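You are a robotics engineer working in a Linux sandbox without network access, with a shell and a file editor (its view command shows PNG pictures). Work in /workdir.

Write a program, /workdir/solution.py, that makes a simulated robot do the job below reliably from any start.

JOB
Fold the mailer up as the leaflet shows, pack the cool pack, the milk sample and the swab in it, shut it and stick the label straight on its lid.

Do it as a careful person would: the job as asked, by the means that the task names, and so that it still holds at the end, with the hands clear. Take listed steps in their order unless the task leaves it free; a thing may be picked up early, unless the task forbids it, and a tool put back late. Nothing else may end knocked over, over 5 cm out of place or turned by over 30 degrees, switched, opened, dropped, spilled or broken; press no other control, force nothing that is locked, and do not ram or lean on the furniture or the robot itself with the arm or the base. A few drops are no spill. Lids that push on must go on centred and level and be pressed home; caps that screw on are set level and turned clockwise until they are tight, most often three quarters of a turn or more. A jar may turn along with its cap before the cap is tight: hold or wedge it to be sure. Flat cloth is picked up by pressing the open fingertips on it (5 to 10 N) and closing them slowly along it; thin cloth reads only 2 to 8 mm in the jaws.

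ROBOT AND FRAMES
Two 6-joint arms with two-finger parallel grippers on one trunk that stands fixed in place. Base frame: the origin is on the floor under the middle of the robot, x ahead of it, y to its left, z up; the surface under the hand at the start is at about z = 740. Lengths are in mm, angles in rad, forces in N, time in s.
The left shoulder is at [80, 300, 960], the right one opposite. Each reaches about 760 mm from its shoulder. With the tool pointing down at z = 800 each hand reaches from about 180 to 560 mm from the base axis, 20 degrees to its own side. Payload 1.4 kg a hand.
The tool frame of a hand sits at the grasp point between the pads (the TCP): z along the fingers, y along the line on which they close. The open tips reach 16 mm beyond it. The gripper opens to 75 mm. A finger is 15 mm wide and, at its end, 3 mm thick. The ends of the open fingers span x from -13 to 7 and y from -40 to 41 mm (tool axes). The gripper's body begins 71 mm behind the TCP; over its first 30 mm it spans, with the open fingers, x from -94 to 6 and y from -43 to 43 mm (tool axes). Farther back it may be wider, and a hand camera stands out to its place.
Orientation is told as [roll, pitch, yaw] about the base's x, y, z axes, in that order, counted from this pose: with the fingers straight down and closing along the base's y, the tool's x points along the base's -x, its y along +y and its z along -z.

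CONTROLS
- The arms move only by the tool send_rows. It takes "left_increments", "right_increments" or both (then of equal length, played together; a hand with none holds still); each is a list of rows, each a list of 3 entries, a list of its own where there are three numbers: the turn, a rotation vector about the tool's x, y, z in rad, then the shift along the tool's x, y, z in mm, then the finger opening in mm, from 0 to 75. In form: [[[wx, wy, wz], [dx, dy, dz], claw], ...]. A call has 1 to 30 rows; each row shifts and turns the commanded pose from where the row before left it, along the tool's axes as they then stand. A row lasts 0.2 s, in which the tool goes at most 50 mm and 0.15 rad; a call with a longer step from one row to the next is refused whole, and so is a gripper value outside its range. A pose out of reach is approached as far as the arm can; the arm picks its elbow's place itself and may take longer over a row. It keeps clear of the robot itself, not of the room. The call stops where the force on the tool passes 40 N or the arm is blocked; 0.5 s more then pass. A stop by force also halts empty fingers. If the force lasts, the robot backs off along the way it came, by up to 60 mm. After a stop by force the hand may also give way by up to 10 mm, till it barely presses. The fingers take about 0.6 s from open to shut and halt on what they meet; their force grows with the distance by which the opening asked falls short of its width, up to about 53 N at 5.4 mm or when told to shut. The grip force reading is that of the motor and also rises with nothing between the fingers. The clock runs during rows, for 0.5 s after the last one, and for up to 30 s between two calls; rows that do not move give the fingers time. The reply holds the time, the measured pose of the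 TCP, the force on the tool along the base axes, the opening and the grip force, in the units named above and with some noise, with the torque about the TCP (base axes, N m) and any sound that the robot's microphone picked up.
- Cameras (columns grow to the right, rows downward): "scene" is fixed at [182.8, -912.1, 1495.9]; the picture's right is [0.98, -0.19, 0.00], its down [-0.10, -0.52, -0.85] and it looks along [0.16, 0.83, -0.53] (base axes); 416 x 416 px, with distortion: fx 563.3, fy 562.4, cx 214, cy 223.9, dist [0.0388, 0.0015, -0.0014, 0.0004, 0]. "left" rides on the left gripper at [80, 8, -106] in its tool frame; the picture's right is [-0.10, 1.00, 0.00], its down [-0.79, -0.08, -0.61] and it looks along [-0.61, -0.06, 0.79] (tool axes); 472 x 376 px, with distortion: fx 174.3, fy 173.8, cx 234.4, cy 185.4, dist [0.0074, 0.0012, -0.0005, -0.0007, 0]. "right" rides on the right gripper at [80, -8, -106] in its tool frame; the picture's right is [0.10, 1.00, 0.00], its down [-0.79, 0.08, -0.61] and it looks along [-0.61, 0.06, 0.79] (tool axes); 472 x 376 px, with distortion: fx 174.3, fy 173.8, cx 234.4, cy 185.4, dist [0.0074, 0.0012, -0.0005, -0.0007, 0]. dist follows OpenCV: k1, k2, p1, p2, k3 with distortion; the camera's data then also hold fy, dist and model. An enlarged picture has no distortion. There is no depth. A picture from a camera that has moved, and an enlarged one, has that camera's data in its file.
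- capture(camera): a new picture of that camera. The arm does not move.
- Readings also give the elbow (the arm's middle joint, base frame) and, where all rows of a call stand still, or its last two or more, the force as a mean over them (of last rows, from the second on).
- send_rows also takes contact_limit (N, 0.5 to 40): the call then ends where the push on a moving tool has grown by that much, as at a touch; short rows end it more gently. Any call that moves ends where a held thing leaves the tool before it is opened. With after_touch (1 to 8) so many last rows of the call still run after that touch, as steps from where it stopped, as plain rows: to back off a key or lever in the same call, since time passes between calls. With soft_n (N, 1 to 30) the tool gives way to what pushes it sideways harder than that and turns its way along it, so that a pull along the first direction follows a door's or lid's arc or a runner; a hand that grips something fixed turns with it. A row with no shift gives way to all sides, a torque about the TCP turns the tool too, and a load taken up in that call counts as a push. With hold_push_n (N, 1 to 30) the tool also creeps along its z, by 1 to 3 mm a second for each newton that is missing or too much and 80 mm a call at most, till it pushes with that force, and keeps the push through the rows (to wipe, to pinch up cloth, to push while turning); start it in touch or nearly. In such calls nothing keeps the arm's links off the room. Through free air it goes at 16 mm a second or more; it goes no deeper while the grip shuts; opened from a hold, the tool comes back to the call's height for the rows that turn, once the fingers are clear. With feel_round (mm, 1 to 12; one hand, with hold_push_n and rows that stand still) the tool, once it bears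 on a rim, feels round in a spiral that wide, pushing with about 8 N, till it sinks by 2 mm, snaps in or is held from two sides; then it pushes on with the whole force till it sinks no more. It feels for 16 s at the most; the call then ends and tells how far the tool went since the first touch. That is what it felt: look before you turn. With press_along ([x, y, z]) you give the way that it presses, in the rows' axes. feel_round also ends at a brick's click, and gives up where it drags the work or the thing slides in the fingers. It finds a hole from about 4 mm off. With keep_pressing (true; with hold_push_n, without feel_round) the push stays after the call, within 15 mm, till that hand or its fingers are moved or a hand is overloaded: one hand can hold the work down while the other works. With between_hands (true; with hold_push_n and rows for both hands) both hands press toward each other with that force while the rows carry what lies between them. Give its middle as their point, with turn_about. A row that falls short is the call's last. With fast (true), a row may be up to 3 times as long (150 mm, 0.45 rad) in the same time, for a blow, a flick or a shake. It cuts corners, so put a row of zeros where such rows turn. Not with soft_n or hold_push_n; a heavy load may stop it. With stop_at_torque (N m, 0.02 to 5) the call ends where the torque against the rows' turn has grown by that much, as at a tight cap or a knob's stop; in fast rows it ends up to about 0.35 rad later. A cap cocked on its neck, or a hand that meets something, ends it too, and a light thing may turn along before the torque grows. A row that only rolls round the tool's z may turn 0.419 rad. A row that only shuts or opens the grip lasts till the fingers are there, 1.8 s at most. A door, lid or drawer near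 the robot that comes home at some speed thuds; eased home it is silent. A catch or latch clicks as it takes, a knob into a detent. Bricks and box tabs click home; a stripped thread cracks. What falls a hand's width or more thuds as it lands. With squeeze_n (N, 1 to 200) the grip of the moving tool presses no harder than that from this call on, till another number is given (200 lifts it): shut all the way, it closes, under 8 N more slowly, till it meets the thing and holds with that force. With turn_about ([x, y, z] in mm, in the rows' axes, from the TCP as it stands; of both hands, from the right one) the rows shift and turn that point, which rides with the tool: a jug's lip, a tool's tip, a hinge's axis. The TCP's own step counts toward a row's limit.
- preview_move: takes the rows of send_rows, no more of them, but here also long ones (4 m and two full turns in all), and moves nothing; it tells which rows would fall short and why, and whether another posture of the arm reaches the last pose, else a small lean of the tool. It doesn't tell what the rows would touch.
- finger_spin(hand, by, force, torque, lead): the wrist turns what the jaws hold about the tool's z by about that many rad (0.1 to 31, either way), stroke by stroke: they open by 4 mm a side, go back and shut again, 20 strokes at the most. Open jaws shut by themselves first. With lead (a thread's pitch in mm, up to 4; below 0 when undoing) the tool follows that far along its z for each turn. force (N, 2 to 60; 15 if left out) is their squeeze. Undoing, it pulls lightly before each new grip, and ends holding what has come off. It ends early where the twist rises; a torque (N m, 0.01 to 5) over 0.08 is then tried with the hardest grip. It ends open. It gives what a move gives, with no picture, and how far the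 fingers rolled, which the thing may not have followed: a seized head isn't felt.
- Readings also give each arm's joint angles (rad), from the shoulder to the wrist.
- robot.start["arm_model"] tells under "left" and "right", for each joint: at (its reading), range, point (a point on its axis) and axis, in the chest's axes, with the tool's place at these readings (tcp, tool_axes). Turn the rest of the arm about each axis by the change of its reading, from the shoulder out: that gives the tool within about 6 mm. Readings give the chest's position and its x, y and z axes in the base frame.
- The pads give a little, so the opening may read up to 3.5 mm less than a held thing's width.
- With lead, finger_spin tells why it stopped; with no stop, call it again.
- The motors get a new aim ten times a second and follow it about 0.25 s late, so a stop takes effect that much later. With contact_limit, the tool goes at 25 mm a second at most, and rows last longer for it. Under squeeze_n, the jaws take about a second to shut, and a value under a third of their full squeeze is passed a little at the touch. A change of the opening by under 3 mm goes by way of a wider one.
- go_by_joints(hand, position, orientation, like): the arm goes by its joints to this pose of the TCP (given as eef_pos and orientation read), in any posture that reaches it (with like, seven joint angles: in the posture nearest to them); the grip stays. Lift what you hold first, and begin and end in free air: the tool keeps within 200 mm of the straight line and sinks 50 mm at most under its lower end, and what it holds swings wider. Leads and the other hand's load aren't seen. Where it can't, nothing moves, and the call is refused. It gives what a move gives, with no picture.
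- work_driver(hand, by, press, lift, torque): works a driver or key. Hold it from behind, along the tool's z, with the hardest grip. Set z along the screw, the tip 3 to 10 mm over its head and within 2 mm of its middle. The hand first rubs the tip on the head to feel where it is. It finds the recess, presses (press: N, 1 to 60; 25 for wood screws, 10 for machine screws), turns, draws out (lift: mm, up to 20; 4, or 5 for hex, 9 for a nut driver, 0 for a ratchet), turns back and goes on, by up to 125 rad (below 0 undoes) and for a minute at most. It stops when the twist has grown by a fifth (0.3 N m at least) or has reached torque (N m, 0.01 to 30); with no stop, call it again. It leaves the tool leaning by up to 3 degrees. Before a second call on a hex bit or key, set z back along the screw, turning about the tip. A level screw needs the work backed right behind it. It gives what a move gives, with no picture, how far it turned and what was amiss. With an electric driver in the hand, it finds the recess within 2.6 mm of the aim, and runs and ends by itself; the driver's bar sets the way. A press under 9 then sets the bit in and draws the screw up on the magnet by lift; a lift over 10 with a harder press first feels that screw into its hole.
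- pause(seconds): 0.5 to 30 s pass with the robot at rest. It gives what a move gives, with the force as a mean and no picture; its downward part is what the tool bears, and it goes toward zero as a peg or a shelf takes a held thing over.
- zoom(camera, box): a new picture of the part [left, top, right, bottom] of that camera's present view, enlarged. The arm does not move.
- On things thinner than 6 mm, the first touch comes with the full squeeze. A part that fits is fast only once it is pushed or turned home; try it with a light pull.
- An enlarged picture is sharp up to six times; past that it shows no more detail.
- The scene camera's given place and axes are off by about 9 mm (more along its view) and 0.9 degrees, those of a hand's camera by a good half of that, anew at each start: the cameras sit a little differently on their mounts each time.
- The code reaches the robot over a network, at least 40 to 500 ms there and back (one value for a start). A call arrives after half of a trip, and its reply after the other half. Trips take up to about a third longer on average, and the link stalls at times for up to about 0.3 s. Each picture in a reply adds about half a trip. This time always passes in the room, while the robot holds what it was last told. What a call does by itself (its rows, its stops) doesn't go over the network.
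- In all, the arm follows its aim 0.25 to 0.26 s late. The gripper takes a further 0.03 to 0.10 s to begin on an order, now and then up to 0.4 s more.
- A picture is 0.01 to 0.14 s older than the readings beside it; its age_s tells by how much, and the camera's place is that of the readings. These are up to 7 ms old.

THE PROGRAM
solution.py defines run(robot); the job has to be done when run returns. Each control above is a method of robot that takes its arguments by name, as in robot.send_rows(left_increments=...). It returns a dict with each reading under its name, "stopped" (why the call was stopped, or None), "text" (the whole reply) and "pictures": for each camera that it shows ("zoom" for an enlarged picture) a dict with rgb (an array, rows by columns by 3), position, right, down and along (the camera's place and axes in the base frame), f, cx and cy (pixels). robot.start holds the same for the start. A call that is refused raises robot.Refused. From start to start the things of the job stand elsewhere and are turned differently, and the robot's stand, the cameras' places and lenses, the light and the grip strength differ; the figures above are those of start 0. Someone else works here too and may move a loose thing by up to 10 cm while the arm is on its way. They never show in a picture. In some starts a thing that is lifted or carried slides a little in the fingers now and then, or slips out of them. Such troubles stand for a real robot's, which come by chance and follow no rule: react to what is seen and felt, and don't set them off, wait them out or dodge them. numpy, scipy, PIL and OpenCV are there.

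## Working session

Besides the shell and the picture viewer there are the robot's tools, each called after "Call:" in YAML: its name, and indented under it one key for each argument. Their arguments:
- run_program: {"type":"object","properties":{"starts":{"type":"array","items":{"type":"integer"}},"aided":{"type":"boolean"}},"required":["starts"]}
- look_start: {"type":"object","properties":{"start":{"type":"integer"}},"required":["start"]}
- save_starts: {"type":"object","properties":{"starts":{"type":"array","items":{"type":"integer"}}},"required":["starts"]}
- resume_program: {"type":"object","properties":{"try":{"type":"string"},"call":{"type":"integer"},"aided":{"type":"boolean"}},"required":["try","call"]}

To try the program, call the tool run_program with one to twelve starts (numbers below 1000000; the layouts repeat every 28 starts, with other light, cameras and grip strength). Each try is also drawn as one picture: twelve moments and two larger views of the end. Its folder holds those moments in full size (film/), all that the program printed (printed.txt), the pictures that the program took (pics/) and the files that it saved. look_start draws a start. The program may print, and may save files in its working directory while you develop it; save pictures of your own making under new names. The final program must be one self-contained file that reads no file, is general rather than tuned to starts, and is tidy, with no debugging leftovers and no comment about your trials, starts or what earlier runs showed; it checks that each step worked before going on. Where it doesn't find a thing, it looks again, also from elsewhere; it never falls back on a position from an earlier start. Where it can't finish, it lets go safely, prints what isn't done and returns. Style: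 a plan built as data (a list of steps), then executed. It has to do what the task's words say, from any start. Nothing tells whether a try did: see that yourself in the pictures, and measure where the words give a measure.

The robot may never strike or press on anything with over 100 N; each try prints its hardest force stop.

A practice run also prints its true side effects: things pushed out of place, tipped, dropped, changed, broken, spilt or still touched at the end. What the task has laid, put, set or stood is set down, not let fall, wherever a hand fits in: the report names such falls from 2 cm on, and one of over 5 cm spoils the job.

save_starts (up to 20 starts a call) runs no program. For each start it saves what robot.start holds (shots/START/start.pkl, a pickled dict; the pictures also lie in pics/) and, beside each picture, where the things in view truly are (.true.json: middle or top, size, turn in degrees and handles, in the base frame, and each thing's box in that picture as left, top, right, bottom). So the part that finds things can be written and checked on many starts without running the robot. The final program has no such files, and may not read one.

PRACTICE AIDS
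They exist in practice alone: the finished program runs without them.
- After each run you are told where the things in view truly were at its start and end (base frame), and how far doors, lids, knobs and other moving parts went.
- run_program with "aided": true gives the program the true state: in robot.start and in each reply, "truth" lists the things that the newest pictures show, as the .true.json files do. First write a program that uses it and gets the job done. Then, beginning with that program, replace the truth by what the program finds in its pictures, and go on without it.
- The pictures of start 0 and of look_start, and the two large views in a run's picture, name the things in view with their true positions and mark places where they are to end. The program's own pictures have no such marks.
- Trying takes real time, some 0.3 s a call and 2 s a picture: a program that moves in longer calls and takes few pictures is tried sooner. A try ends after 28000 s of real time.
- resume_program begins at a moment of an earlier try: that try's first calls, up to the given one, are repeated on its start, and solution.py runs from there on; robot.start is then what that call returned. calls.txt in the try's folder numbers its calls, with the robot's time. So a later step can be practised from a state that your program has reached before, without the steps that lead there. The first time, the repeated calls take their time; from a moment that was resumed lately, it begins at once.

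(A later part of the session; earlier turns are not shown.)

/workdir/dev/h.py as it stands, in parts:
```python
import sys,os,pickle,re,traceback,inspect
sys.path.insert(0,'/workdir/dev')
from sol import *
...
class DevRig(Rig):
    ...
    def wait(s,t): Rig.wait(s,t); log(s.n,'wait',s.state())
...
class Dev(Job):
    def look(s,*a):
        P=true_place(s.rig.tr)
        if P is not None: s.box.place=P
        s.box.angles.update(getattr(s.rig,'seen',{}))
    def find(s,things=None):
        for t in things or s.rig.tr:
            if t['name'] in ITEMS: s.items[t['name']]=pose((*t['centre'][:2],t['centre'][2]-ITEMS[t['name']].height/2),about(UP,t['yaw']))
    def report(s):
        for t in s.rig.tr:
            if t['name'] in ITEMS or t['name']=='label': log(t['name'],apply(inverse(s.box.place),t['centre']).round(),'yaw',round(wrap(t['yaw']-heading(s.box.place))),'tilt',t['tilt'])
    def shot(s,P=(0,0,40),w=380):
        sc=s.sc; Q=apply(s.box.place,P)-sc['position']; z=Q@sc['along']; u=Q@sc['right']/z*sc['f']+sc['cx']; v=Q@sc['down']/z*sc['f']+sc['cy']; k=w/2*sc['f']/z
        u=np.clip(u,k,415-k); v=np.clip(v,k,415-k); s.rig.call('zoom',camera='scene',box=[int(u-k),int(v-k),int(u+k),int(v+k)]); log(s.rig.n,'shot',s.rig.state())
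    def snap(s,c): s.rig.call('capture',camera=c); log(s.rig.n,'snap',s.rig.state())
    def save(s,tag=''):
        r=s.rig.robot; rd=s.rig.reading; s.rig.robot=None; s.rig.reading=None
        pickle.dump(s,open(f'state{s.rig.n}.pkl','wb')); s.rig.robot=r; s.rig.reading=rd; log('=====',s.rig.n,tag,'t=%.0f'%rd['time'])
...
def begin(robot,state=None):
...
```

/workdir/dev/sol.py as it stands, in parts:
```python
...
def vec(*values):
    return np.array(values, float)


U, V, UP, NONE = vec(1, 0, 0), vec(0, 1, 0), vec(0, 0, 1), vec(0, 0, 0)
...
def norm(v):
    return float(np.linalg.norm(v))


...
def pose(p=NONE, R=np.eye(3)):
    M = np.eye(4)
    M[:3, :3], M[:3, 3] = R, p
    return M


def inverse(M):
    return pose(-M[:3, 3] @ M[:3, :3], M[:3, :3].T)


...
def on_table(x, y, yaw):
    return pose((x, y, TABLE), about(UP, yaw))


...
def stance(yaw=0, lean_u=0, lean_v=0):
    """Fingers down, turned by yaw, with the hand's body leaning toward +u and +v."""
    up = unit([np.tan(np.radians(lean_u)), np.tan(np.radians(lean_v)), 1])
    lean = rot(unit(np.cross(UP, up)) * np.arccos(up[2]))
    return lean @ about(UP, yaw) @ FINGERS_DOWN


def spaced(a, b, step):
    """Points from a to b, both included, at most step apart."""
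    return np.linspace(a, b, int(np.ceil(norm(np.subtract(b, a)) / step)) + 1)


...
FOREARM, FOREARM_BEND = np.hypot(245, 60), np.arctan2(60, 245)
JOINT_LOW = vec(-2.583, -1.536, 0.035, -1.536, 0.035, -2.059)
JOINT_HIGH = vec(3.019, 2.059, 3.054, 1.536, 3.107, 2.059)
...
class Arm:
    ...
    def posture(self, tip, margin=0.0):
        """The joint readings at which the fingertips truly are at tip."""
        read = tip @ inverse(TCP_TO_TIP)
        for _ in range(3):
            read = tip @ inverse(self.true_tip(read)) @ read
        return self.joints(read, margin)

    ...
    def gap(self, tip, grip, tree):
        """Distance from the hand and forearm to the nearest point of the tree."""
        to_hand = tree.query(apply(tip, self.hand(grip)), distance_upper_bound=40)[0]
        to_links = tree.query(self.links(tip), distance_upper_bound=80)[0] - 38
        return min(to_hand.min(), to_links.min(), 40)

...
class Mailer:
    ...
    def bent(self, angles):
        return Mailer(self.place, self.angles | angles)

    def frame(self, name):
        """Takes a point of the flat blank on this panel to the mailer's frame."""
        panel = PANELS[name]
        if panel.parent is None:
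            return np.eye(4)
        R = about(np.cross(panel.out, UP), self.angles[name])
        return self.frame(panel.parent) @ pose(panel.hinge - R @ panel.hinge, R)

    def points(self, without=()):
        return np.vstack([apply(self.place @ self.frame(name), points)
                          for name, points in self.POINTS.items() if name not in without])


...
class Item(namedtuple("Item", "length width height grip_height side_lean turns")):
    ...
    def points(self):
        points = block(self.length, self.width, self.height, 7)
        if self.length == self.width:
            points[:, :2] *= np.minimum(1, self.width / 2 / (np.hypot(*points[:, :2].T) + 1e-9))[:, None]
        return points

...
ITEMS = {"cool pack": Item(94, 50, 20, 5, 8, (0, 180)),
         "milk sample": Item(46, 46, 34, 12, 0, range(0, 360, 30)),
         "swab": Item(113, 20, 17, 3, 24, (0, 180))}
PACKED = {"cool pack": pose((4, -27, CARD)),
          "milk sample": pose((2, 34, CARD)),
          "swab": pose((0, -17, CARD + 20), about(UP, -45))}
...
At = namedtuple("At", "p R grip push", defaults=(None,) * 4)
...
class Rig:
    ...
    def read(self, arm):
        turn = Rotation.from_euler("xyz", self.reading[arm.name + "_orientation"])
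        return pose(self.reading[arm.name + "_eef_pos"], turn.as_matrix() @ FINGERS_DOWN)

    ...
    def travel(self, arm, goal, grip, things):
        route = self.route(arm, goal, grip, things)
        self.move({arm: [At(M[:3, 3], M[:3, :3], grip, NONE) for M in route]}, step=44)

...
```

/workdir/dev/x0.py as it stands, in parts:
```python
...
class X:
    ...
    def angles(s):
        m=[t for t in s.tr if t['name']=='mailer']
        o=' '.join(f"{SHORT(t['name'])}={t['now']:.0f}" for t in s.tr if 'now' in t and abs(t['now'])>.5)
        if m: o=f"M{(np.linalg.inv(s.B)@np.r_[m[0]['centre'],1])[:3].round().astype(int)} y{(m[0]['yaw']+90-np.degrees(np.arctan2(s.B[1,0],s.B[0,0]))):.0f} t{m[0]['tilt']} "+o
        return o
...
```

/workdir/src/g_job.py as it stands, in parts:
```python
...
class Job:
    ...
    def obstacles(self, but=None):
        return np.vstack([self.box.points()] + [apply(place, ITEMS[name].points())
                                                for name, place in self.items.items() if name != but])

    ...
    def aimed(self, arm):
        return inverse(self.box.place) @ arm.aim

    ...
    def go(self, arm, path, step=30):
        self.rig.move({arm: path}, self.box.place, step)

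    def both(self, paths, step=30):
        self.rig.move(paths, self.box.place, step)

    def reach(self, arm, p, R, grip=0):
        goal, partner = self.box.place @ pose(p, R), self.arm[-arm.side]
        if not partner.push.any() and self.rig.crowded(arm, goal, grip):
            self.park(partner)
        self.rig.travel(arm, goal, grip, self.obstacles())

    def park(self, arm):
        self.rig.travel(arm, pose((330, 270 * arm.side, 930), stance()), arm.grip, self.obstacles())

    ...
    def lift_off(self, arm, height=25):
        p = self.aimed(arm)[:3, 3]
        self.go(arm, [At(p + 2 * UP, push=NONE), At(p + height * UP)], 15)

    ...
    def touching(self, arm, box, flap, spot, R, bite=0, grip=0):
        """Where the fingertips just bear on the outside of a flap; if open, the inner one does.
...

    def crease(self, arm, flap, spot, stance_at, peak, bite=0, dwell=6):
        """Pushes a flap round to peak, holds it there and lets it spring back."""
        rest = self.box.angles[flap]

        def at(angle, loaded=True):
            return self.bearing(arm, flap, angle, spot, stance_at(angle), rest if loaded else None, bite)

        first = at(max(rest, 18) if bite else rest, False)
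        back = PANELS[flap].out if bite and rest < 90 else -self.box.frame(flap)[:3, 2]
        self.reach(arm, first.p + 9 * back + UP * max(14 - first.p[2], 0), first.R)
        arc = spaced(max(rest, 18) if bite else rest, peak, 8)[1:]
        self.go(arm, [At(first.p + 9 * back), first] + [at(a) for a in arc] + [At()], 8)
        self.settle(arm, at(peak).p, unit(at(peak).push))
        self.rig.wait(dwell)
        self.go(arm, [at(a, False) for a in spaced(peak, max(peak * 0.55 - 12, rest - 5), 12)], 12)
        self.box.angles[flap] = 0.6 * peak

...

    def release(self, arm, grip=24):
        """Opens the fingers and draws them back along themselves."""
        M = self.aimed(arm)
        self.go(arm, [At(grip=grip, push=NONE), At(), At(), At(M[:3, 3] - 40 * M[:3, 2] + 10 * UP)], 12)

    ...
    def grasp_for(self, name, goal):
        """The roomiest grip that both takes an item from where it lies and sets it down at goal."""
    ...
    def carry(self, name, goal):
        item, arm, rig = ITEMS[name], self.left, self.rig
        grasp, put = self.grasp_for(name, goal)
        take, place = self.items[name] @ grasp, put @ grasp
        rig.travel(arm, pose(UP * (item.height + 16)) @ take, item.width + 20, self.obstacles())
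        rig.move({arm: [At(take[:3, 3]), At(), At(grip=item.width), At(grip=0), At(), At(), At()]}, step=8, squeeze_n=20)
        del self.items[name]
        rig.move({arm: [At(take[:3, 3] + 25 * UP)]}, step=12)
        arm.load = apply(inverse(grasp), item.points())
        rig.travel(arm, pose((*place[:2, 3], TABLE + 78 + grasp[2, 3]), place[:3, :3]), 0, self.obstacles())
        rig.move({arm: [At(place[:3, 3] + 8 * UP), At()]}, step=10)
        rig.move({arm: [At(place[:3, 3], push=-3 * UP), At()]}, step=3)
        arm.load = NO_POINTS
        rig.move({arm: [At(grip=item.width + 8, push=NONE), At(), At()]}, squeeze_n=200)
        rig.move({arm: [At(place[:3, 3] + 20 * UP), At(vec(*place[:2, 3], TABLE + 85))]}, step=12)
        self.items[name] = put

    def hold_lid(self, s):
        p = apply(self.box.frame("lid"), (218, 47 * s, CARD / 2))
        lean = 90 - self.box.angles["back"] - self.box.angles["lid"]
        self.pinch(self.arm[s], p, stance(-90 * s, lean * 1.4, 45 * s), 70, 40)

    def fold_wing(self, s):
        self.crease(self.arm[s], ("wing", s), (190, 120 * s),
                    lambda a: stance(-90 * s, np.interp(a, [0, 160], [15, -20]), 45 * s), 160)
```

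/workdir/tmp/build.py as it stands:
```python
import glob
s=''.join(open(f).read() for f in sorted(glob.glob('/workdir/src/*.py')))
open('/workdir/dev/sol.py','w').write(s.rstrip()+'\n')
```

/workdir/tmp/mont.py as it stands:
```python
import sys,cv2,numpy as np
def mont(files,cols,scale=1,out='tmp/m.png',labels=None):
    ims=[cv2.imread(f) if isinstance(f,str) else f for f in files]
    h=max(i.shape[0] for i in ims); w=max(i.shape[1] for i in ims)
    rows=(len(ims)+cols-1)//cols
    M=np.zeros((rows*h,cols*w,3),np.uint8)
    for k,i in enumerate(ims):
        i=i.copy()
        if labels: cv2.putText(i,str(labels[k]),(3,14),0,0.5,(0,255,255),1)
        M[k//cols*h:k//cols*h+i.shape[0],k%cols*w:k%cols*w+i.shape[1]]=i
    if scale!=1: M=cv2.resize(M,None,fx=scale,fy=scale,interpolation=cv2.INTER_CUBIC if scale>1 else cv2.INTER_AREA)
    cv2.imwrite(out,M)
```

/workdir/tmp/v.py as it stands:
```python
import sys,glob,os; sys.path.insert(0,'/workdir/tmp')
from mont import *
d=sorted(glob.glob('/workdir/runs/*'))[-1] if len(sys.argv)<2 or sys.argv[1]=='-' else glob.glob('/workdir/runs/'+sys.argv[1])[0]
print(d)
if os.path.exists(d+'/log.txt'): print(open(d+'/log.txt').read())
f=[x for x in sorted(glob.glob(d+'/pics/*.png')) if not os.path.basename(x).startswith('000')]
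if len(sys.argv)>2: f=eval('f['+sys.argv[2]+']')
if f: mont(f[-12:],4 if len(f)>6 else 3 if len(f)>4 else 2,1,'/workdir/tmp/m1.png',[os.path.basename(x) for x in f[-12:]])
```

Call:
resume_program:
  try: "040_start22"
  call: 208
  aided: true

```text
start 22: the program ran to its end; ended at 613 s after 67 calls; force stops 0; side effects: none; picture: runs/042_start22/film.png
truly, at the start (base frame, mm): mailer middle [349.0, -43.0, 741.0], turned -87.0 degrees; cool pack middle [464.0, 271.0, 750.0], turned -148.0 degrees; mailer inside top [353.0, -42.0, 743.0], turned -87.0 degrees; milk sample middle [408.0, 379.0, 757.0], turned -151.0 degrees; swab middle [607.0, 174.0, 748.0], turned -168.0 degrees; label middle [401.0, -408.0, 815.0], turned -126.0 degrees; mailer left inner wall middle [339.0, 146.0, 741.0], turned to 0.0 degrees (shut 90.0, open 0.0); mailer front wall middle [260.0, -47.0, 741.0], turned to -0.0 degrees (shut 90.0, open 0.0); mailer left wall top middle [341.0, 113.0, 741.0], turned to 0.0 degrees (shut 90.0, open 0.0); mailer right front ear middle [267.0, -161.0, 741.0], turned to -0.0 degrees (shut 90.0, open 0.0); mailer left outer wall middle [343.0, 79.0, 741.0], turned to -0.0 degrees (shut 90.0, open 0.0); mailer left front ear middle [255.0, 66.0, 741.0], turned to -0.0 degrees (shut 90.0, open 0.0); mailer left back ear middle [431.0, 76.0, 741.0], turned to 0.0 degrees (shut 90.0, open 0.0); mailer right outer wall middle [355.0, -164.0, 741.0], turned to -0.0 degrees (shut 90.0, open 0.0); mailer right wall top middle [357.0, -198.0, 741.0], turned to 0.0 degrees (shut 90.0, open 0.0); mailer back wall middle [439.0, -38.0, 741.0], turned to -0.0 degrees (shut 90.0, open 0.0)
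truly, at the end (base frame, mm): mailer middle [367.0, 11.0, 741.0], turned -94.0 degrees; cool pack middle [540.0, 234.0, 750.0], turned -153.0 degrees; mailer inside top [371.0, 11.0, 743.0], turned -94.0 degrees; milk sample middle [368.0, 44.0, 760.0], turned -156.0 degrees; swab middle [360.0, -2.0, 751.0], turned 134.0 degrees; label middle [401.0, -408.0, 815.0], turned -126.0 degrees; mailer right lid wing middle [434.0, -95.0, 860.0], turned to -8.0 degrees (shut 90.0, open 0.0); mailer left lid wing middle [447.0, 108.0, 860.0], turned to -5.7 degrees (shut 90.0, open 0.0); mailer tuck flap middle [446.0, 6.0, 943.0], turned to 0.5 degrees (shut 90.0, open 0.0); mailer right wall top middle [361.0, -76.0, 803.0], turned to 88.9 degrees (shut 90.0, open 0.0); mailer lid middle [438.0, 7.0, 859.0], turned to 0.1 degrees (shut 90.0, open 0.0); mailer right back ear middle [397.0, -78.0, 773.0], turned to 89.5 degrees (shut 90.0, open 0.0); mailer right outer wall middle [361.0, -79.0, 772.0], turned to 89.5 degrees (shut 90.0, open 0.0); mailer right inner wall middle [361.0, -72.0, 773.0], turned to 90.4 degrees (shut 90.0, open 0.0); mailer back wall middle [429.0, 7.0, 772.0], turned to 84.2 degrees (shut 90.0, open 0.0); mailer left wall top middle [373.0, 99.0, 803.0], turned to 88.6 degrees (shut 90.0, open 0.0)
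truly, parts that move: mailer left inner wall turns from 90 (shut) to 0 (open) degrees: 0 at the start, 0 to 90.7 on the way, 90.7 at the end; mailer front wall turns from 90 (shut) to 0 (open) degrees: -0 at the start, -0 to 88.7 on the way, 88.7 at the end; mailer left wall top turns from 90 (shut) to 0 (open) degrees: 0 at the start, 0 to 88.7 on the way, 88.6 at the end; mailer right front ear turns from 90 (shut) to 0 (open) degrees: -0 at the start, -0 to -0 on the way, -0 at the end; mailer left outer wall turns from 90 (shut) to 0 (open) degrees: -0 at the start, -0 to 89.5 on the way, 89.5 at the end; mailer left front ear turns from 90 (shut) to 0 (open) degrees: -0 at the start, -0 to 89.5 on the way, 89.5 at the end; mailer left back ear turns from 90 (shut) to 0 (open) degrees: 0 at the start, 0 to 89.5 on the way, 89.5 at the end; mailer right outer wall turns from 90 (shut) to 0 (open) degrees: -0 at the start, -0 to 89.5 on the way, 89.5 at the end
```

```bash
cd /workdir; python tmp/v.py -
```

```text
/workdir/runs/042_start22
213 carry l[94 267 8]e[-0 1 -0]F[0 -0 0] | 
214 carry l[95 267 33]e[1 1 -0]F[-1 -1 3] | 
217 carry l[5 -26 20]e[-0 1 1]F[1 -0 -2] | 
218 carry l[-0 -22 7]e[-6 5 -4]F[2 -1 -3] | 
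219 carry l[5 -26 11]e[-1 2 -0]F[1 -0 -1]g58.5 | 
220 carry l[4 -25 85]e[-1 2 -0]F[1 -0 -2]g58.5 | 
cool pack [169 230 10] yaw -152 tilt 0
milk sample [34 371 17] yaw -150 tilt 0
swab [238 171 8] yaw -167 tilt 0
label [46 -416 75] yaw -125 tilt 0
===== 220 t=473
223 carry l[39 372 12]e[0 1 0]F[1 0 -2]g44.4 | 
224 carry l[37 372 37]e[-1 1 -0]F[1 0 -0]g44.4 | 
227 carry l[4 34 23]e[-2 -0 0]F[2 -0 -3]g44.4 | 
228 carry l[2 38 13]e[-4 4 -1]F[2 -0 -4]g44.4 | 
229 carry l[6 34 15]e[-0 0 -0]F[-0 0 1]g54.8 | M[-3 5]y-2 
230 carry l[5 36 84]e[-1 2 -1]F[-1 0 1]g54.8 | M[-3 5]y-2 
cool pack [163 232 10] yaw -149 tilt 0
milk sample [-1 34 20] yaw -152 tilt 0
swab [234 177 8] yaw -164 tilt 0
label [67 -418 75] yaw -122 tilt 0
===== 230 t=502
234 carry l[248 180 8]e[4 -1 3]F[0 -0 0]g17.7 | 
235 carry l[245 181 29]e[0 0 -1]F[-0 -0 1]g17.7 | 
239 carry l[8 -24 37]e[-1 1 0]F[1 -0 -2]g17.6 | 
240 carry l[3 -21 25]e[-5 3 -4]F[1 -0 -1]g17.6 | 
241 carry l[8 -24 28]e[-1 1 -1]F[-0 0 1]g27.7 | 
242 carry l[9 -24 85]e[0 0 0]F[0 0 -0]g27.7 | 
cool pack [163 232 10] yaw -149 tilt 0
milk sample [-1 34 20] yaw -152 tilt 0
swab [-6 -14 11] yaw 139 tilt 0
label [67 -418 75] yaw -122 tilt 0
===== 242 t=541
245 shot 
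===== 245 t=545
248 pinch r[73 -47 160]e[-3 -0 0]F[-0 0 -1]g2.4 | M[-2 -3]y2 
250 travel l[78 121 136]e[-8 1 6]F[1 -2 -5] | t1 lw=-18
251 crease l[52 116 135]e[-5 -2 1]F[1 0 0] | lw=-6
252 crease l[32 85 141]e[-1 -6 5]F[1 -1 -2] | lid=-1
253 crease l[49 50 144]e[10 -7 9]F[1 -1 -1] | M[-1 -3]y2 
254 crease l[70 40 144]e[13 -2 11]F[4 -3 -5] | M[3 -3]y1 
255 wait M[3 -3]y2 
256 crease l[32 79 136]e[-0 1 0]F[0 -2 -2] | 
257 crease l[36 96 137]e[1 1 1]F[0 -1 -2] | 
258 shot 
259 release r[80 -76 196]e[-0 -0 -2]F[-0 -1 1]g40.0 | M[3 -3]y2 
===== 259 t=581
262 pinch l[75 47 161]e[-0 0 1]F[1 -0 -0]g2.1 | M[-2 2]y-2 
 !! ['stopped in row 5 (right hand): the held thing left the tool; the commanded pose is now the measured one']
265 travel r[78 -119 135]e[-9 1 5]F[1 2 -5]g0.4 | t1 rw=-22 lid=0
266 crease r[52 -116 133]e[-5 2 -0]F[-0 -1 1]g0.4 | rw=-8
267 crease r[33 -84 139]e[-1 6 3]F[-0 -1 1]g0.4 | 
268 crease r[48 -49 144]e[10 9 8]F[-1 -1 2]g0.4 | M[-0 1]y-2 
269 crease r[68 -40 141]e[12 3 8]F[2 1 -2]g0.4 | M[2 1]y-2 
270 wait M[3 1]y-2 
271 crease r[33 -77 136]e[1 0 0]F[-0 0 -0]g0.4 | 
272 crease r[35 -96 136]e[1 -1 1]F[-0 2 -2]g0.4 | 
273 shot 
274 release l[79 76 197]e[-1 1 -1]F[-0 -0 0]g40.4 | M[2 2]y-2 
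===== 274 t=613
275 shot 
```

View /workdir/tmp/m1.png

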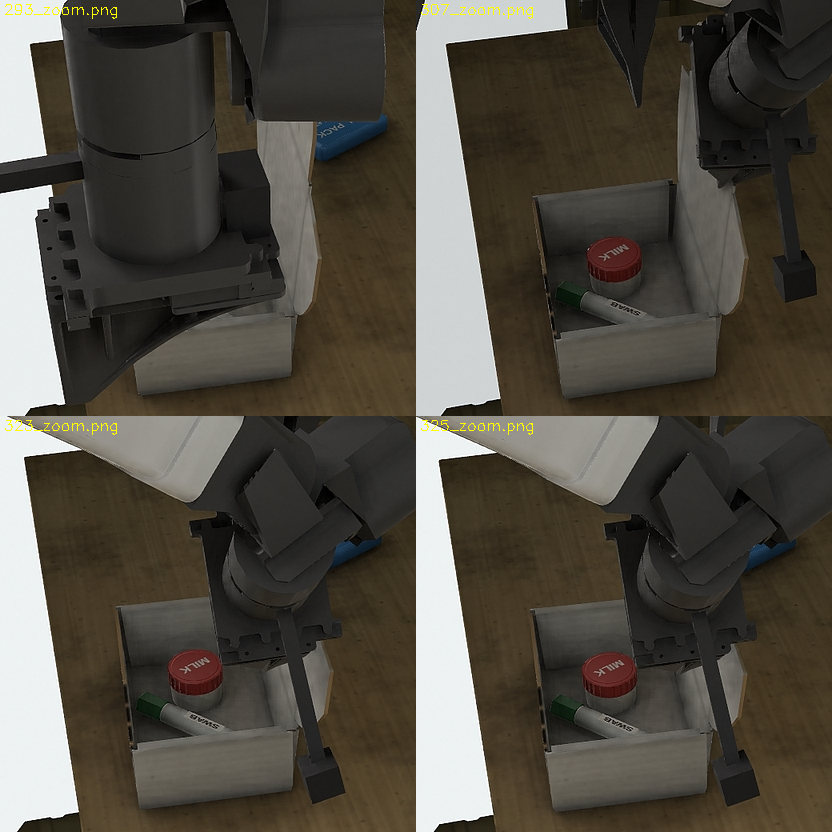

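```bash
cd /workdir; python - <<'E'
s=open('src/g_job.py').read()
s=s.replace('''    def crease(self, arm, flap, spot, stance_at, peak, bite=0, dwell=6):''','''    def crease(self, arm, flap, spot, stance_at, peak, bite=0, dwell=6, run_up=9):''')
s=s.replace('''self.reach(arm, first.p + 9 * back + UP''','''self.reach(arm, first.p + run_up * back + UP''')
s=s.replace('''[15, -20]), 45 * s), 160)''','''[15, -20]), 45 * s), 160, run_up=24)''')
s=s.replace('''        grasp, put = self.grasp_for(name, goal)
        take, place = self.items[name] @ grasp, put @ grasp
        rig.travel(arm, pose(UP * (item.height + 16)) @ take, item.width + 20, self.obstacles())
''','''        for _ in range(4):
            grasp, put = self.grasp_for(name, goal)
            take, place = self.items[name] @ grasp, put @ grasp
            rig.travel(arm, pose(UP * (item.height + 16)) @ take, item.width + 20, self.obstacles())
            self.find()
            if norm((self.items[name] @ grasp - take)[:3, 3]) < 6:
                break
''')
open('src/g_job.py','w').write(s)
E
python tmp/build.py
cat > solution.py <<'E'
import sys; sys.path.insert(0,'/workdir/dev')
from h import *
@guarded
def run(robot):
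    j=begin(robot,('040',208)); j.rig.chop=0; 
    j.find(pickle.load(open('/workdir/tmp/layouts.pkl','rb'))[22].values()); j.find()
    try:
        j.rig.travel(j.right,pose((330,-420,1000),stance(-30)),0,j.obstacles())
        for n in ITEMS:
            j.find(); j.carry(n,j.box.place@PACKED[n]); j.look(); j.report(); j.save()
        j.park(j.left); j.shot((0,0,90),330); j.save()
        j.rig.chop=6
        for s in (1,-1):
            j.hold_lid(-s); j.fold_wing(s); j.look(); j.shot((0,0,90),330); j.release(j.arm[-s],40); j.look(); j.save()
    finally: j.shot((0,0,90),330)
E
python dev/dry.py | grep -v carry
```

```text
travel right hand,link,box,joint,table [ 40. 265.  40.   1. 278.] at [ -25. -429.  260.]
--
--
--
--
travel right hand,link,box,joint,table [ 40. 328.  40.   1. 214.] at [ 83. -96. 209.]
pinch right hand,link,box,joint,table [ 40. 287.   1.  22. 164.] at [ 75. -47. 160.]
crease left hand,link,box,joint,table [ 40. 110.   7.  15. 133.] at [ 57.  42. 134.]
crease left hand,link,box,joint,table [ 40. 111.   8.  47. 133.] at [ 35.  95. 136.]
release right hand,link,box,joint,table [ 40. 161.   5.  25. 164.] at [ 80. -75. 198.]
--
pinch left hand,link,box,joint,table [ 40. 136.   1.  17. 164.] at [ 75.  47. 160.]
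crease right hand,link,box,joint,table [ 40. 110.   7.  21. 133.] at [ 57. -42. 134.]
crease right hand,link,box,joint,table [ 40. 111.   8.  48. 133.] at [ 35. -95. 136.]
release left hand,link,box,joint,table [ 40. 161.   5.  20. 164.] at [ 80.  75. 198.]
--
[" !! ['']", '262 release l[80 75 198]e[-0 0 0]F[0 0 0]g40.0 | ']
```

Call:
resume_program:
  try: "040_start22"
  call: 208
  aided: true

```text
start 22: the program ran to its end; ended at 604 s after 63 calls; force stops 1, the hardest at 44 N; side effects: ms box lid is still touched; ms box flap is still touched; picture: runs/043_start22/film.png
truly, at the start (base frame, mm): mailer middle [349.0, -43.0, 741.0], turned -87.0 degrees; cool pack middle [464.0, 271.0, 750.0], turned -148.0 degrees; mailer inside top [353.0, -42.0, 743.0], turned -87.0 degrees; milk sample middle [408.0, 379.0, 757.0], turned -151.0 degrees; swab middle [607.0, 174.0, 748.0], turned -168.0 degrees; label middle [401.0, -408.0, 815.0], turned -126.0 degrees; mailer left inner wall middle [339.0, 146.0, 741.0], turned to 0.0 degrees (shut 90.0, open 0.0); mailer front wall middle [260.0, -47.0, 741.0], turned to -0.0 degrees (shut 90.0, open 0.0); mailer left wall top middle [341.0, 113.0, 741.0], turned to 0.0 degrees (shut 90.0, open 0.0); mailer right front ear middle [267.0, -161.0, 741.0], turned to -0.0 degrees (shut 90.0, open 0.0); mailer left outer wall middle [343.0, 79.0, 741.0], turned to -0.0 degrees (shut 90.0, open 0.0); mailer left front ear middle [255.0, 66.0, 741.0], turned to -0.0 degrees (shut 90.0, open 0.0); mailer left back ear middle [431.0, 76.0, 741.0], turned to 0.0 degrees (shut 90.0, open 0.0); mailer right outer wall middle [355.0, -164.0, 741.0], turned to -0.0 degrees (shut 90.0, open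 0.0); mailer right wall top middle [357.0, -198.0, 741.0], turned to 0.0 degrees (shut 90.0, open 0.0); mailer back wall middle [439.0, -38.0, 741.0], turned to -0.0 degrees (shut 90.0, open 0.0)
truly, at the end (base frame, mm): mailer middle [382.0, 12.0, 742.0], turned -93.0 degrees; cool pack middle [383.0, -21.0, 754.0], turned 178.0 degrees; mailer inside top [386.0, 12.0, 744.0], turned -93.0 degrees; milk sample middle [382.0, 48.0, 761.0], turned -155.0 degrees; swab middle [380.0, -6.0, 772.0], turned 137.0 degrees; label middle [401.0, -408.0, 815.0], turned -126.0 degrees; mailer left lid wing middle [433.0, 85.0, 862.0], turned to 101.9 degrees (shut 90.0, open 0.0); mailer tuck flap middle [455.0, 9.0, 943.0], turned to 3.4 degrees (shut 90.0, open 0.0); mailer lid middle [452.0, 9.0, 859.0], turned to 3.4 degrees (shut 90.0, open 0.0); mailer right lid wing middle [447.0, -93.0, 860.0], turned to 0.1 degrees (shut 90.0, open 0.0); mailer left wall top middle [387.0, 100.0, 804.0], turned to 88.7 degrees (shut 90.0, open 0.0); mailer left back ear middle [422.0, 98.0, 774.0], turned to 89.5 degrees (shut 90.0, open 0.0); mailer back wall middle [445.0, 9.0, 772.0], turned to 84.2 degrees (shut 90.0, open 0.0); mailer left inner wall middle [386.0, 96.0, 774.0], turned to 90.6 degrees (shut 90.0, open 0.0); mailer left outer wall middle [387.0, 103.0, 773.0], turned to 89.5 degrees (shut 90.0, open 0.0); mailer right wall top middle [379.0, -76.0, 804.0], turned to 88.9 degrees (shut 90.0, open 0.0)
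truly, parts that move: mailer left inner wall turns from 90 (shut) to 0 (open) degrees: 0 at the start, 0 to 90.6 on the way, 90.6 at the end; mailer front wall turns from 90 (shut) to 0 (open) degrees: -0 at the start, -0 to 88.7 on the way, 88.7 at the end; mailer left wall top turns from 90 (shut) to 0 (open) degrees: 0 at the start, 0 to 88.7 on the way, 88.7 at the end; mailer right front ear turns from 90 (shut) to 0 (open) degrees: -0 at the start, -0 to -0 on the way, -0 at the end; mailer left outer wall turns from 90 (shut) to 0 (open) degrees: -0 at the start, -0 to 89.5 on the way, 89.5 at the end; mailer left front ear turns from 90 (shut) to 0 (open) degrees: -0 at the start, -0 to 89.5 on the way, 89.5 at the end; mailer left back ear turns from 90 (shut) to 0 (open) degrees: 0 at the start, 0 to 89.5 on the way, 89.5 at the end; mailer right outer wall turns from 90 (shut) to 0 (open) degrees: -0 at the start, -0 to 89.5 on the way, 89.5 at the end
```

```bash
cd /workdir; python tmp/v.py -
```

```text
/workdir/runs/043_start22
217 carry l[170 231 9]e[-1 0 0]F[1 0 -1]g51.4 | 
218 carry l[169 231 31]e[-2 1 -3]F[-2 -0 4]g51.4 | 
221 carry l[3 -26 19]e[-2 2 -1]F[2 -1 -2]g51.4 | 
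222 carry l[1 -23 9]e[-4 4 -3]F[2 -1 -4]g50.9 | 
223 carry l[4 -27 11]e[-2 -0 -0]F[1 -0 -2]g58.2 | 
224 carry l[5 -27 84]e[-1 0 -1]F[-0 0 1]g58.2 | 
cool pack [2 -23 13] yaw 179 tilt 0
milk sample [34 372 17] yaw -150 tilt 0
swab [238 172 8] yaw -167 tilt 0
label [46 -415 75] yaw -125 tilt 0
===== 224 t=480
227 carry l[38 373 11]e[-1 0 -1]F[-1 -0 2]g44.5 | 
228 carry l[37 373 36]e[-1 0 -1]F[1 0 -1]g44.5 | 
231 carry l[5 35 24]e[-1 1 1]F[3 -1 -4]g44.5 | 
232 carry l[1 37 13]e[-6 3 -2]F[3 -0 -5]g44.5 | 
233 carry l[5 35 15]e[-1 1 0]F[1 -0 -1]g54.3 | M[-1 4]y-1 
234 carry l[6 35 85]e[-0 1 -0]F[-0 0 0]g54.3 | M[-1 4]y-1 
cool pack [2 -30 13] yaw 179 tilt 0
milk sample [-2 34 20] yaw -153 tilt 0
swab [236 173 8] yaw -166 tilt 0
label [55 -418 75] yaw -124 tilt 0
===== 234 t=509
238 carry l[250 175 8]e[3 -2 3]F[0 0 0]g18.2 | 
239 carry l[247 176 28]e[-0 -1 -2]F[0 -1 3]g18.2 | 
243 carry l[8 -25 37]e[-1 -0 1]F[2 -1 -2]g18.1 | 
244 carry l[6 -22 27]e[-3 3 -1]F[1 -0 -3]g18.1 | 
245 carry l[8 -24 29]e[-1 1 0]F[1 -1 -2]g27.9 | 
246 carry l[8 -24 85]e[-0 1 -0]F[-0 -0 -0]g27.8 | 
cool pack [3 -33 13] yaw 180 tilt 0
milk sample [-1 34 20] yaw -152 tilt 0
swab [-1 -18 31] yaw 140 tilt 0
label [57 -417 75] yaw -123 tilt 0
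===== 246 t=547
249 shot 
===== 249 t=552
252 pinch r[73 -47 159]e[-2 0 -1]F[0 -0 1]g2.2 | M[-2 -2]y2 lid=-1
254 travel l[101 120 130]e[-1 -0 1]F[1 0 1] | M[-2 -2]y2 
255 crease l[58 118 133]e[2 1 -0]F[-1 -1 0] | lw=12
256 crease l[36 91 136]e[2 -0 -0]F[-1 -2 1] | lw=69
257 crease l[43 53 140]e[4 -4 4]F[2 -1 0] | M[-2 -6]y3 lw=139
258 crease l[66 41 140]e[9 -1 6]F[4 -3 -2] | M[5 -5]y3 lw=172 lid=0
259 wait M[5 -5]y3 
260 crease l[33 77 137]e[1 -0 1]F[0 -0 -0] | lw=102
261 crease l[36 94 137]e[1 -1 1]F[0 -0 -0] | 
262 shot 
263 release r[81 -76 196]e[0 -1 -2]F[-0 -0 1]g40.1 | M[5 -4]y3 
===== 263 t=588
266 pinch l[75 46 160]e[0 -1 -0]F[0 1 1]g2.3 | M[-1 2]y-2 
268 travel r[89 -85 186]e[-12 35 57]F[-0 4 -30]g2.3 | M[15 -12]y2 tuck=-4 lid=2
269 crease r[74 -79 186]e[19 38 53]F[-2 5 -31]g2.0 | M[13 -4]y-1 tuck=2 lid=3
 !! ['stopped in row 6 (right hand): the force on the tool passed its limit at 44 N (the readings are from after the stop); the commanded pose is now the measured one']
270 crease r[78 -71 197]e[0 0 0]F[0 0 0]g2.5 | t1 M[13 5]y-3 tuck=3
271 shot t1 M[13 5]y-3 
sol.Trouble: a move ended early (stopped in row 6 (right hand): the force on the tool passed its limit at 44 N (the readings are from after the stop); the commanded pose is now the measured one)
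play:482 < move:460 < move:47 < move:44 < go:576 < crease:673 < fold_wing:860 < run:14 < run:88
```

View /workdir/tmp/m1.png

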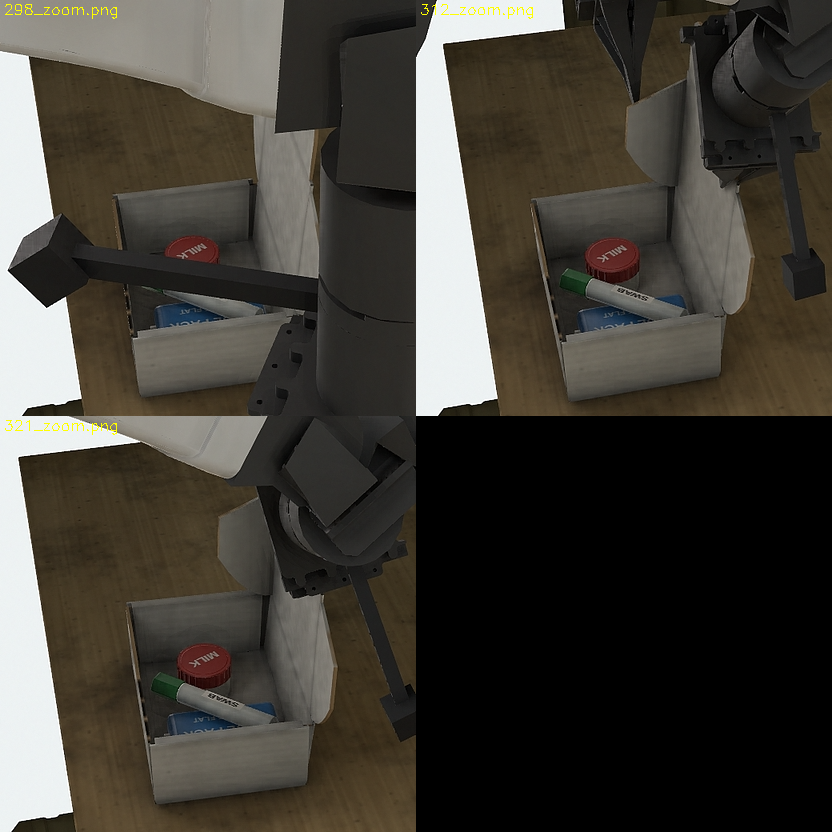

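```bash
cd /workdir; python - <<'E'
s=open('src/g_job.py').read()
s=s.replace('''    def release(self, arm, grip=24):''','''    def release(self, arm, grip=24, depth=40):''').replace('At(M[:3, 3] - 40 * M[:3, 2] + 10 * UP)','At(M[:3, 3] - depth * M[:3, 2] + 10 * UP)')
s=s.replace('45 * s), 160, run_up=24)','45 * s), 150, run_up=24)')
s+='''
    def swing_lid(self, arm):
        held = inverse(self.box.frame("lid")) @ self.aimed(arm)
        arc = [self.box.bent({"lid": a}).frame("lid") @ held for a in spaced(self.box.angles["lid"], 68, 5)]
        self.go(arm, [At(M[:3, 3], M[:3, :3]) for M in arc + arc[-1:] * 8 + arc[:-7:-1]], 20)
        self.box.angles["lid"] = 42
        self.release(arm, 40, 85)

    def tuck_in(self):
        arm, stop = self.left, self.right
        R = stance(90, 28, -35)
        behind = self.touching(stop, self.box, "back", (103, 0), R)
        self.reach(stop, behind + 20 * U, R)
        rise = 180 - self.box.angles["back"] - self.box.angles["lid"]

        def at(rise, tuck, press, drag, lean):
            box, R = self.box.bent({"lid": 180 - self.box.angles["back"] - rise, "tuck": tuck}), stance(-90, lean, 30)
            push = box.frame("tuck")[:3, :3] @ (-drag, 0, press)
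            return (At(self.touching(arm, box, "tuck", (278, 0), R) + push * (0.4, 0.4, 0.1), R, 0, push),
                    At(behind - 0.4 * max(push[0], 0) * U, push=-max(push[0], 0) * U))

        keys = [(rise + 10, 0, 0, 0, 15), (30, 8, 0.8, 0, 0), (0, 14, 1.5, 0, -8), (3, 40, 3, 0, -15),
                (8, 62, 3.5, 0, -22), (17, 80, 4, 0.5, -28), (27, 90, 4.3, 0.8, -28), (36, 99, 4.6, 0.8, -24),
                (36, 110, 5.5, 0.5, -24), (30, 109, 5.5, -0.5, -26), (23, 104, 5, -1, -28)]
        pairs = [at(*key) for a, b in zip(keys, keys[1:]) for key in np.linspace(a, b, 4)[:-1]] + [at(*keys[-1])]
        self.reach(arm, pairs[0][0].p, pairs[0][0].R)
        self.both(dict(zip((arm, stop), zip(*pairs))), 8)
        self.both({arm: [At(push=NONE), At(pairs[-1][0].p - 20 * U + 10 * UP)],
                   stop: [At(push=NONE), At(behind + 12 * U)]}, 8)
        self.box.angles.update({"lid": 72, "tuck": 102})

    def press_lid(self):
        arm, R = self.left, stance(-90, 0, 15)
        self.reach(arm, vec(-30, 0, 130), R)
        self.go(arm, [At(vec(-38, 0, 80)), At(vec(-40, 0, 64), push=-4 * UP), At(vec(-40, 0, 60), push=-9 * UP), At(), At()], 6)
        self.lift_off(arm, 50)
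'''
open('src/g_job.py','w').write(s)
E
python tmp/build.py
cat > solution.py <<'E'
import sys; sys.path.insert(0,'/workdir/dev')
from h import *
@guarded
def run(robot):
    j=begin(robot,('043',263)); j.rig.chop=0; 
    try:
        j.release(j.right,40,50); j.look()
        j.hold_lid(1); j.fold_wing(-1); j.look(); j.lift_off(j.right,60); j.park(j.right); j.swing_lid(j.left); j.look(); j.snap('left'); j.shot((0,0,90),330); j.save()
        j.rig.chop=3
        j.tuck_in(); j.look(); j.shot((0,0,60),300); j.save(); j.press_lid(); j.look(); j.rig.wait(10); j.save()
    finally: j.shot((0,0,60),300)
E
python dev/dry.py
```

```text
pinch left hand,link,box,joint,table [ 40. 182.   1.  20. 165.] at [ 75.  47. 160.]
swing_lid left hand,link,box,joint,table [ 40. 292.   1.   9.  95.] at [  5.  47. 139.]
release left hand,link,box,joint,table [ 40. 303.   5.  27. 133.] at [-31. 107. 198.]
--
["sol.Trouble: the right hand can't reach [508 25 801]", 'joints:201 < posture:235 < sidings:516 < route:533 < travel:550 < reach:585 < tuck_in:874 < run:10 < run:88']
```

```bash
cd /workdir; cat > tmp/a.py <<'E'
import sys,os; os.chdir('/workdir/tmp'); sys.path.insert(0,'/workdir/dev')
from h import *
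j=pickle.load(open('/workdir/runs/043_start22/state263.pkl','rb'))
j.box.place=on_table(370,0,0); a=j.right
box=j.box.bent({'lid':42,('wing',1):95,('wing',-1):95})
t=cKDTree(box.points(['back']))
for yaw in (90,60,30,0):
  for lu in (20,28,35,42):
    o=[]
    for lv in (-35,-45,-55,-62):
        R=stance(yaw,lu,lv); p=j.touching(a,box,'back',(103,0),R)
        try:
            q=a.posture(box.place@pose(p+12*U,R),-1); m=np.degrees(min((q-JOINT_LOW).min(),(JOINT_HIGH-q).min(),q[2]-FOREARM_BEND-.1))
            o.append(f'{lv}: m{m:.0f} g{a.gap(box.place@pose(p,R),0,t):.0f} u{p[0]:.0f}')
        except Trouble: o.append('-')
    print(yaw,lu,o)
E
python tmp/a.py
```

```text
90 20 ['-35: m21 g2 u67', '-45: m36 g2 u68', '-55: m34 g2 u71', '-62: m28 g2 u74']
90 28 ['-35: m-6 g5 u68', '-45: m17 g5 u68', '-55: m32 g3 u68', '-62: m26 g3 u71']
90 35 ['-35: m-11 g6 u68', '-45: m-6 g6 u68', '-55: m18 g5 u68', '-62: m25 g3 u68']
90 42 ['-35: m-19 g8 u68', '-45: m-15 g7 u68', '-55: m-8 g7 u68', '-62: m14 g6 u68']
60 20 ['-35: m8 g5 u69', '-45: m30 g2 u70', '-55: m34 g2 u71', '-62: m28 g3 u73']
60 28 ['-35: m-6 g5 u69', '-45: m-6 g5 u70', '-55: m29 g4 u70', '-62: m26 g2 u70']
60 35 ['-35: m-11 g7 u69', '-45: m-6 g7 u69', '-55: m-6 g6 u70', '-62: m25 g4 u70']
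60 42 ['-35: m-18 g8 u69', '-45: m-14 g9 u69', '-55: m-8 g8 u69', '-62: m-6 g6 u70']
30 20 ['-35: m-6 g5 u70', '-45: m25 g4 u70', '-55: m33 g2 u70', '-62: m27 g3 u71']
30 28 ['-35: m-6 g6 u70', '-45: m-6 g5 u70', '-55: m22 g5 u70', '-62: m26 g4 u70']
30 35 ['-35: m-10 g7 u70', '-45: m-6 g6 u70', '-55: m-6 g7 u70', '-62: m19 g6 u70']
30 42 ['-35: m-17 g9 u70', '-45: m-13 g8 u70', '-55: m-7 g8 u70', '-62: m-6 g7 u70']
0 20 ['-35: m-6 g4 u70', '-45: m26 g5 u70', '-55: m33 g4 u70', '-62: m27 g4 u70']
0 28 ['-35: m-6 g6 u70', '-45: m-6 g7 u70', '-55: m22 g6 u70', '-62: m26 g6 u70']
0 35 ['-35: m-10 g8 u70', '-45: m-6 g8 u70', '-55: m-6 g7 u70', '-62: m17 g7 u70']
0 42 ['-35: m-17 g9 u69', '-45: m-13 g9 u70', '-55: m-7 g9 u70', '-62: m-6 g8 u70']
```

```bash
cd /workdir; sed -i 's/R = stance(90, 28, -35)/R = stance(90, 30, -55)/' src/g_job.py; python tmp/build.py; python dev/dry.py
```

```text
pinch left hand,link,box,joint,table [ 40. 182.   1.  20. 165.] at [ 75.  47. 160.]
swing_lid left hand,link,box,joint,table [ 40. 292.   1.   9.  95.] at [  5.  47. 139.]
release left hand,link,box,joint,table [ 40. 303.   5.  27. 133.] at [-31. 107. 198.]
--
tuck_in left hand,link,box,joint,table [40. 87.  1. 13. 82.] at [-50.   0.  65.]
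tuck_in right hand,link,box,joint,table [40. 87.  4. 30. 21.] at [66. -0. 45.]
tuck_in right hand,link,box,joint,table [ 40. 136.   4.  31.  21.] at [80.  0. 45.]
--
press_lid left hand,link,box,joint,table [ 40.  50.   1.  38. 132.] at [-40.   0.  60.]
lift_off left hand,link,box,joint,table [ 40.  52.   1.  42. 133.] at [-40.   0. 110.]
--
[" !! ['']", '290 wait ']
```

Call:
resume_program:
  try: "043_start22"
  call: 263
  aided: true

```text
start 22: the program ran to its end; ended at 690 s after 40 calls; force stops 0; side effects: ms box flap is still touched; picture: runs/044_start22/film.png
truly, at the start (base frame, mm): mailer middle [349.0, -43.0, 741.0], turned -87.0 degrees; cool pack middle [464.0, 271.0, 750.0], turned -148.0 degrees; mailer inside top [353.0, -42.0, 743.0], turned -87.0 degrees; milk sample middle [408.0, 379.0, 757.0], turned -151.0 degrees; swab middle [607.0, 174.0, 748.0], turned -168.0 degrees; label middle [401.0, -408.0, 815.0], turned -126.0 degrees; mailer left inner wall middle [339.0, 146.0, 741.0], turned to 0.0 degrees (shut 90.0, open 0.0); mailer front wall middle [260.0, -47.0, 741.0], turned to -0.0 degrees (shut 90.0, open 0.0); mailer left wall top middle [341.0, 113.0, 741.0], turned to 0.0 degrees (shut 90.0, open 0.0); mailer right front ear middle [267.0, -161.0, 741.0], turned to -0.0 degrees (shut 90.0, open 0.0); mailer left outer wall middle [343.0, 79.0, 741.0], turned to -0.0 degrees (shut 90.0, open 0.0); mailer left front ear middle [255.0, 66.0, 741.0], turned to -0.0 degrees (shut 90.0, open 0.0); mailer left back ear middle [431.0, 76.0, 741.0], turned to 0.0 degrees (shut 90.0, open 0.0); mailer right outer wall middle [355.0, -164.0, 741.0], turned to -0.0 degrees (shut 90.0, open 0.0);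 mailer right wall top middle [357.0, -198.0, 741.0], turned to 0.0 degrees (shut 90.0, open 0.0); mailer back wall middle [439.0, -38.0, 741.0], turned to -0.0 degrees (shut 90.0, open 0.0)
truly, at the end (base frame, mm): mailer middle [337.0, 6.0, 741.0], turned -88.0 degrees; cool pack middle [337.0, -28.0, 753.0], turned -176.0 degrees; mailer inside top [341.0, 6.0, 743.0], turned -88.0 degrees; milk sample middle [329.0, 42.0, 760.0], turned -150.0 degrees; swab middle [333.0, -13.0, 771.0], turned 142.0 degrees; label middle [401.0, -408.0, 815.0], turned -126.0 degrees; mailer tuck flap middle [271.0, 3.0, 856.0], turned to 5.8 degrees (shut 90.0, open 0.0); mailer back wall middle [399.0, 9.0, 772.0], turned to 84.3 degrees (shut 90.0, open 0.0); mailer lid middle [349.0, 7.0, 825.0], turned to 72.4 degrees (shut 90.0, open 0.0); mailer front wall middle [278.0, 4.0, 772.0], turned to 91.0 degrees (shut 90.0, open 0.0); mailer left lid wing middle [336.0, 81.0, 805.0], turned to 101.5 degrees (shut 90.0, open 0.0); mailer right back ear middle [376.0, -80.0, 773.0], turned to 89.5 degrees (shut 90.0, open 0.0); mailer right lid wing middle [342.0, -69.0, 805.0], turned to 101.2 degrees (shut 90.0, open 0.0); mailer left wall top middle [333.0, 94.0, 803.0], turned to 88.6 degrees (shut 90.0, open 0.0); mailer right wall top middle [340.0, -82.0, 803.0], turned to 88.9 degrees (shut 90.0, open 0.0); mailer right inner wall middle [340.0, -78.0, 773.0], turned to 90.5 degrees (shut 90.0, open 0.0)
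truly, parts that move: mailer left inner wall turns from 90 (shut) to 0 (open) degrees: 0 at the start, 0 to 90.7 on the way, 90.7 at the end; mailer front wall turns from 90 (shut) to 0 (open) degrees: -0 at the start, -0 to 91.2 on the way, 91 at the end; mailer left wall top turns from 90 (shut) to 0 (open) degrees: 0 at the start, 0 to 88.7 on the way, 88.6 at the end; mailer right front ear turns from 90 (shut) to 0 (open) degrees: -0 at the start, -0 to -0 on the way, -0 at the end; mailer left outer wall turns from 90 (shut) to 0 (open) degrees: -0 at the start, -0 to 89.5 on the way, 89.5 at the end; mailer left front ear turns from 90 (shut) to 0 (open) degrees: -0 at the start, -0 to 89.5 on the way, 89.5 at the end; mailer left back ear turns from 90 (shut) to 0 (open) degrees: 0 at the start, 0 to 89.5 on the way, 89.5 at the end; mailer right outer wall turns from 90 (shut) to 0 (open) degrees: -0 at the start, -0 to 89.5 on the way, 89.5 at the end
```

```bash
cd /workdir; python tmp/v.py -
```

```text
/workdir/runs/044_start22
264 release r[76 -109 244]e[1 1 1]F[0 -0 1]g40.1 | 
267 pinch l[74 46 161]e[-1 -1 1]F[0 0 -1]g2.1 | M[-2 2]y-2 
270 crease r[57 -44 139]e[7 2 5]F[3 2 -1] | M[-2 3]y-3 rw=172
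271 wait M[-2 3]y-3 
272 crease r[36 -99 135]e[-0 -0 -0]F[-1 0 -0] | rw=102
273 lift_off r[35 -100 193]e[-1 -2 -2]F[0 0 1] | M[-2 3]y-3 
275 travel r[-38 -278 189]e[0 -0 -1]F[0 0 1] | M[-2 3]y-3 
276 swing_lid l[4 45 140]e[-1 -2 1]F[-1 2 2]g2.1 | t1 M[-1 -3]y-1 lid=44
277 release l[-30 106 198]e[1 -1 0]F[-2 2 3]g40.2 | M[-1 -3]y-1 lid=35
278 snap 
279 shot 
===== 279 t=632
284 tuck_in l[-49 1 173]e[0 1 1]F[0 -1 -3] r[67 -1 43]e[-1 -1 -2]F[1 -0 1] | lid=53
285 tuck_in l[-91 2 86]e[0 2 2]F[1 -3 -7] r[67 -1 43]e[-1 -1 -2]F[1 -0 1] | tuck=2 lid=88
286 tuck_in l[-93 1 51]e[-4 1 3]F[6 -5 -17] r[64 -1 44]e[-3 -1 -1]F[-1 0 0] | t10 M[4 1]y2 back=85 tuck=21 front=89 lid=92
287 tuck_in l[-86 1 46]e[-6 1 1]F[10 -4 -15] r[64 -1 44]e[-3 -1 -1]F[-1 -0 1] | t10 M[6 0]y3 tuck=35 front=91 lid=91
288 tuck_in l[-78 2 52]e[-7 2 -2]F[9 -2 -9] r[68 -0 42]e[2 -0 -3]F[-4 -1 1] | t9 M[11 1]y2 tuck=28 lid=92
289 tuck_in l[-57 -1 77]e[5 -1 5]F[6 -2 -7] r[58 -3 43]e[-8 -3 -2]F[-2 0 1] | M[-6 -1]y0 tuck=15 lid=90 lw=102
290 tuck_in l[-41 0 96]e[12 0 7]F[2 -1 -4] r[55 -3 42]e[-11 -3 -3]F[-1 -0 2] | M[-9 -1]y0 lid=78
291 tuck_in l[-29 0 101]e[16 0 10]F[4 -2 -7] r[50 -3 45]e[-16 -3 0]F[-0 0 1] | M[-15 -1]y0 lid=72
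292 tuck_in l[-27 -1 95]e[17 -1 13]F[5 -3 -8] r[48 -3 44]e[-18 -3 -1]F[-1 -1 2] | M[-17 -1]y0 lid=74
293 tuck_in l[-34 -0 81]e[15 -0 11]F[5 -2 -8] r[48 -3 45]e[-17 -3 0]F[-0 0 1] | M[-17 -1]y0 lid=84
294 tuck_in l[-35 -1 76]e[15 -1 11]F[4 -2 -6] r[49 -3 45]e[-17 -3 0]F[-0 -0 1] | M[-17 -1]y0 lid=88
295 tuck_in l[-66 -1 79]e[4 -1 4]F[-0 0 -2] r[79 -0 45]e[-0 -0 0]F[0 0 -0] | M[-31 1]y3 
296 shot 
===== 296 t=668
298 travel l[-31 1 132]e[-1 1 2]F[0 -1 -3] | tuck=15 lid=60
299 press_lid l[-42 2 63]e[-2 2 3]F[1 -1 -17] | tuck=-2 lid=95
300 press_lid l[-42 2 63]e[-2 2 3]F[1 -1 -17] | 
301 lift_off l[-41 1 111]e[-1 1 1]F[0 0 -2] | tuck=6 lid=73
302 wait 
===== 302 t=690
303 shot 
```

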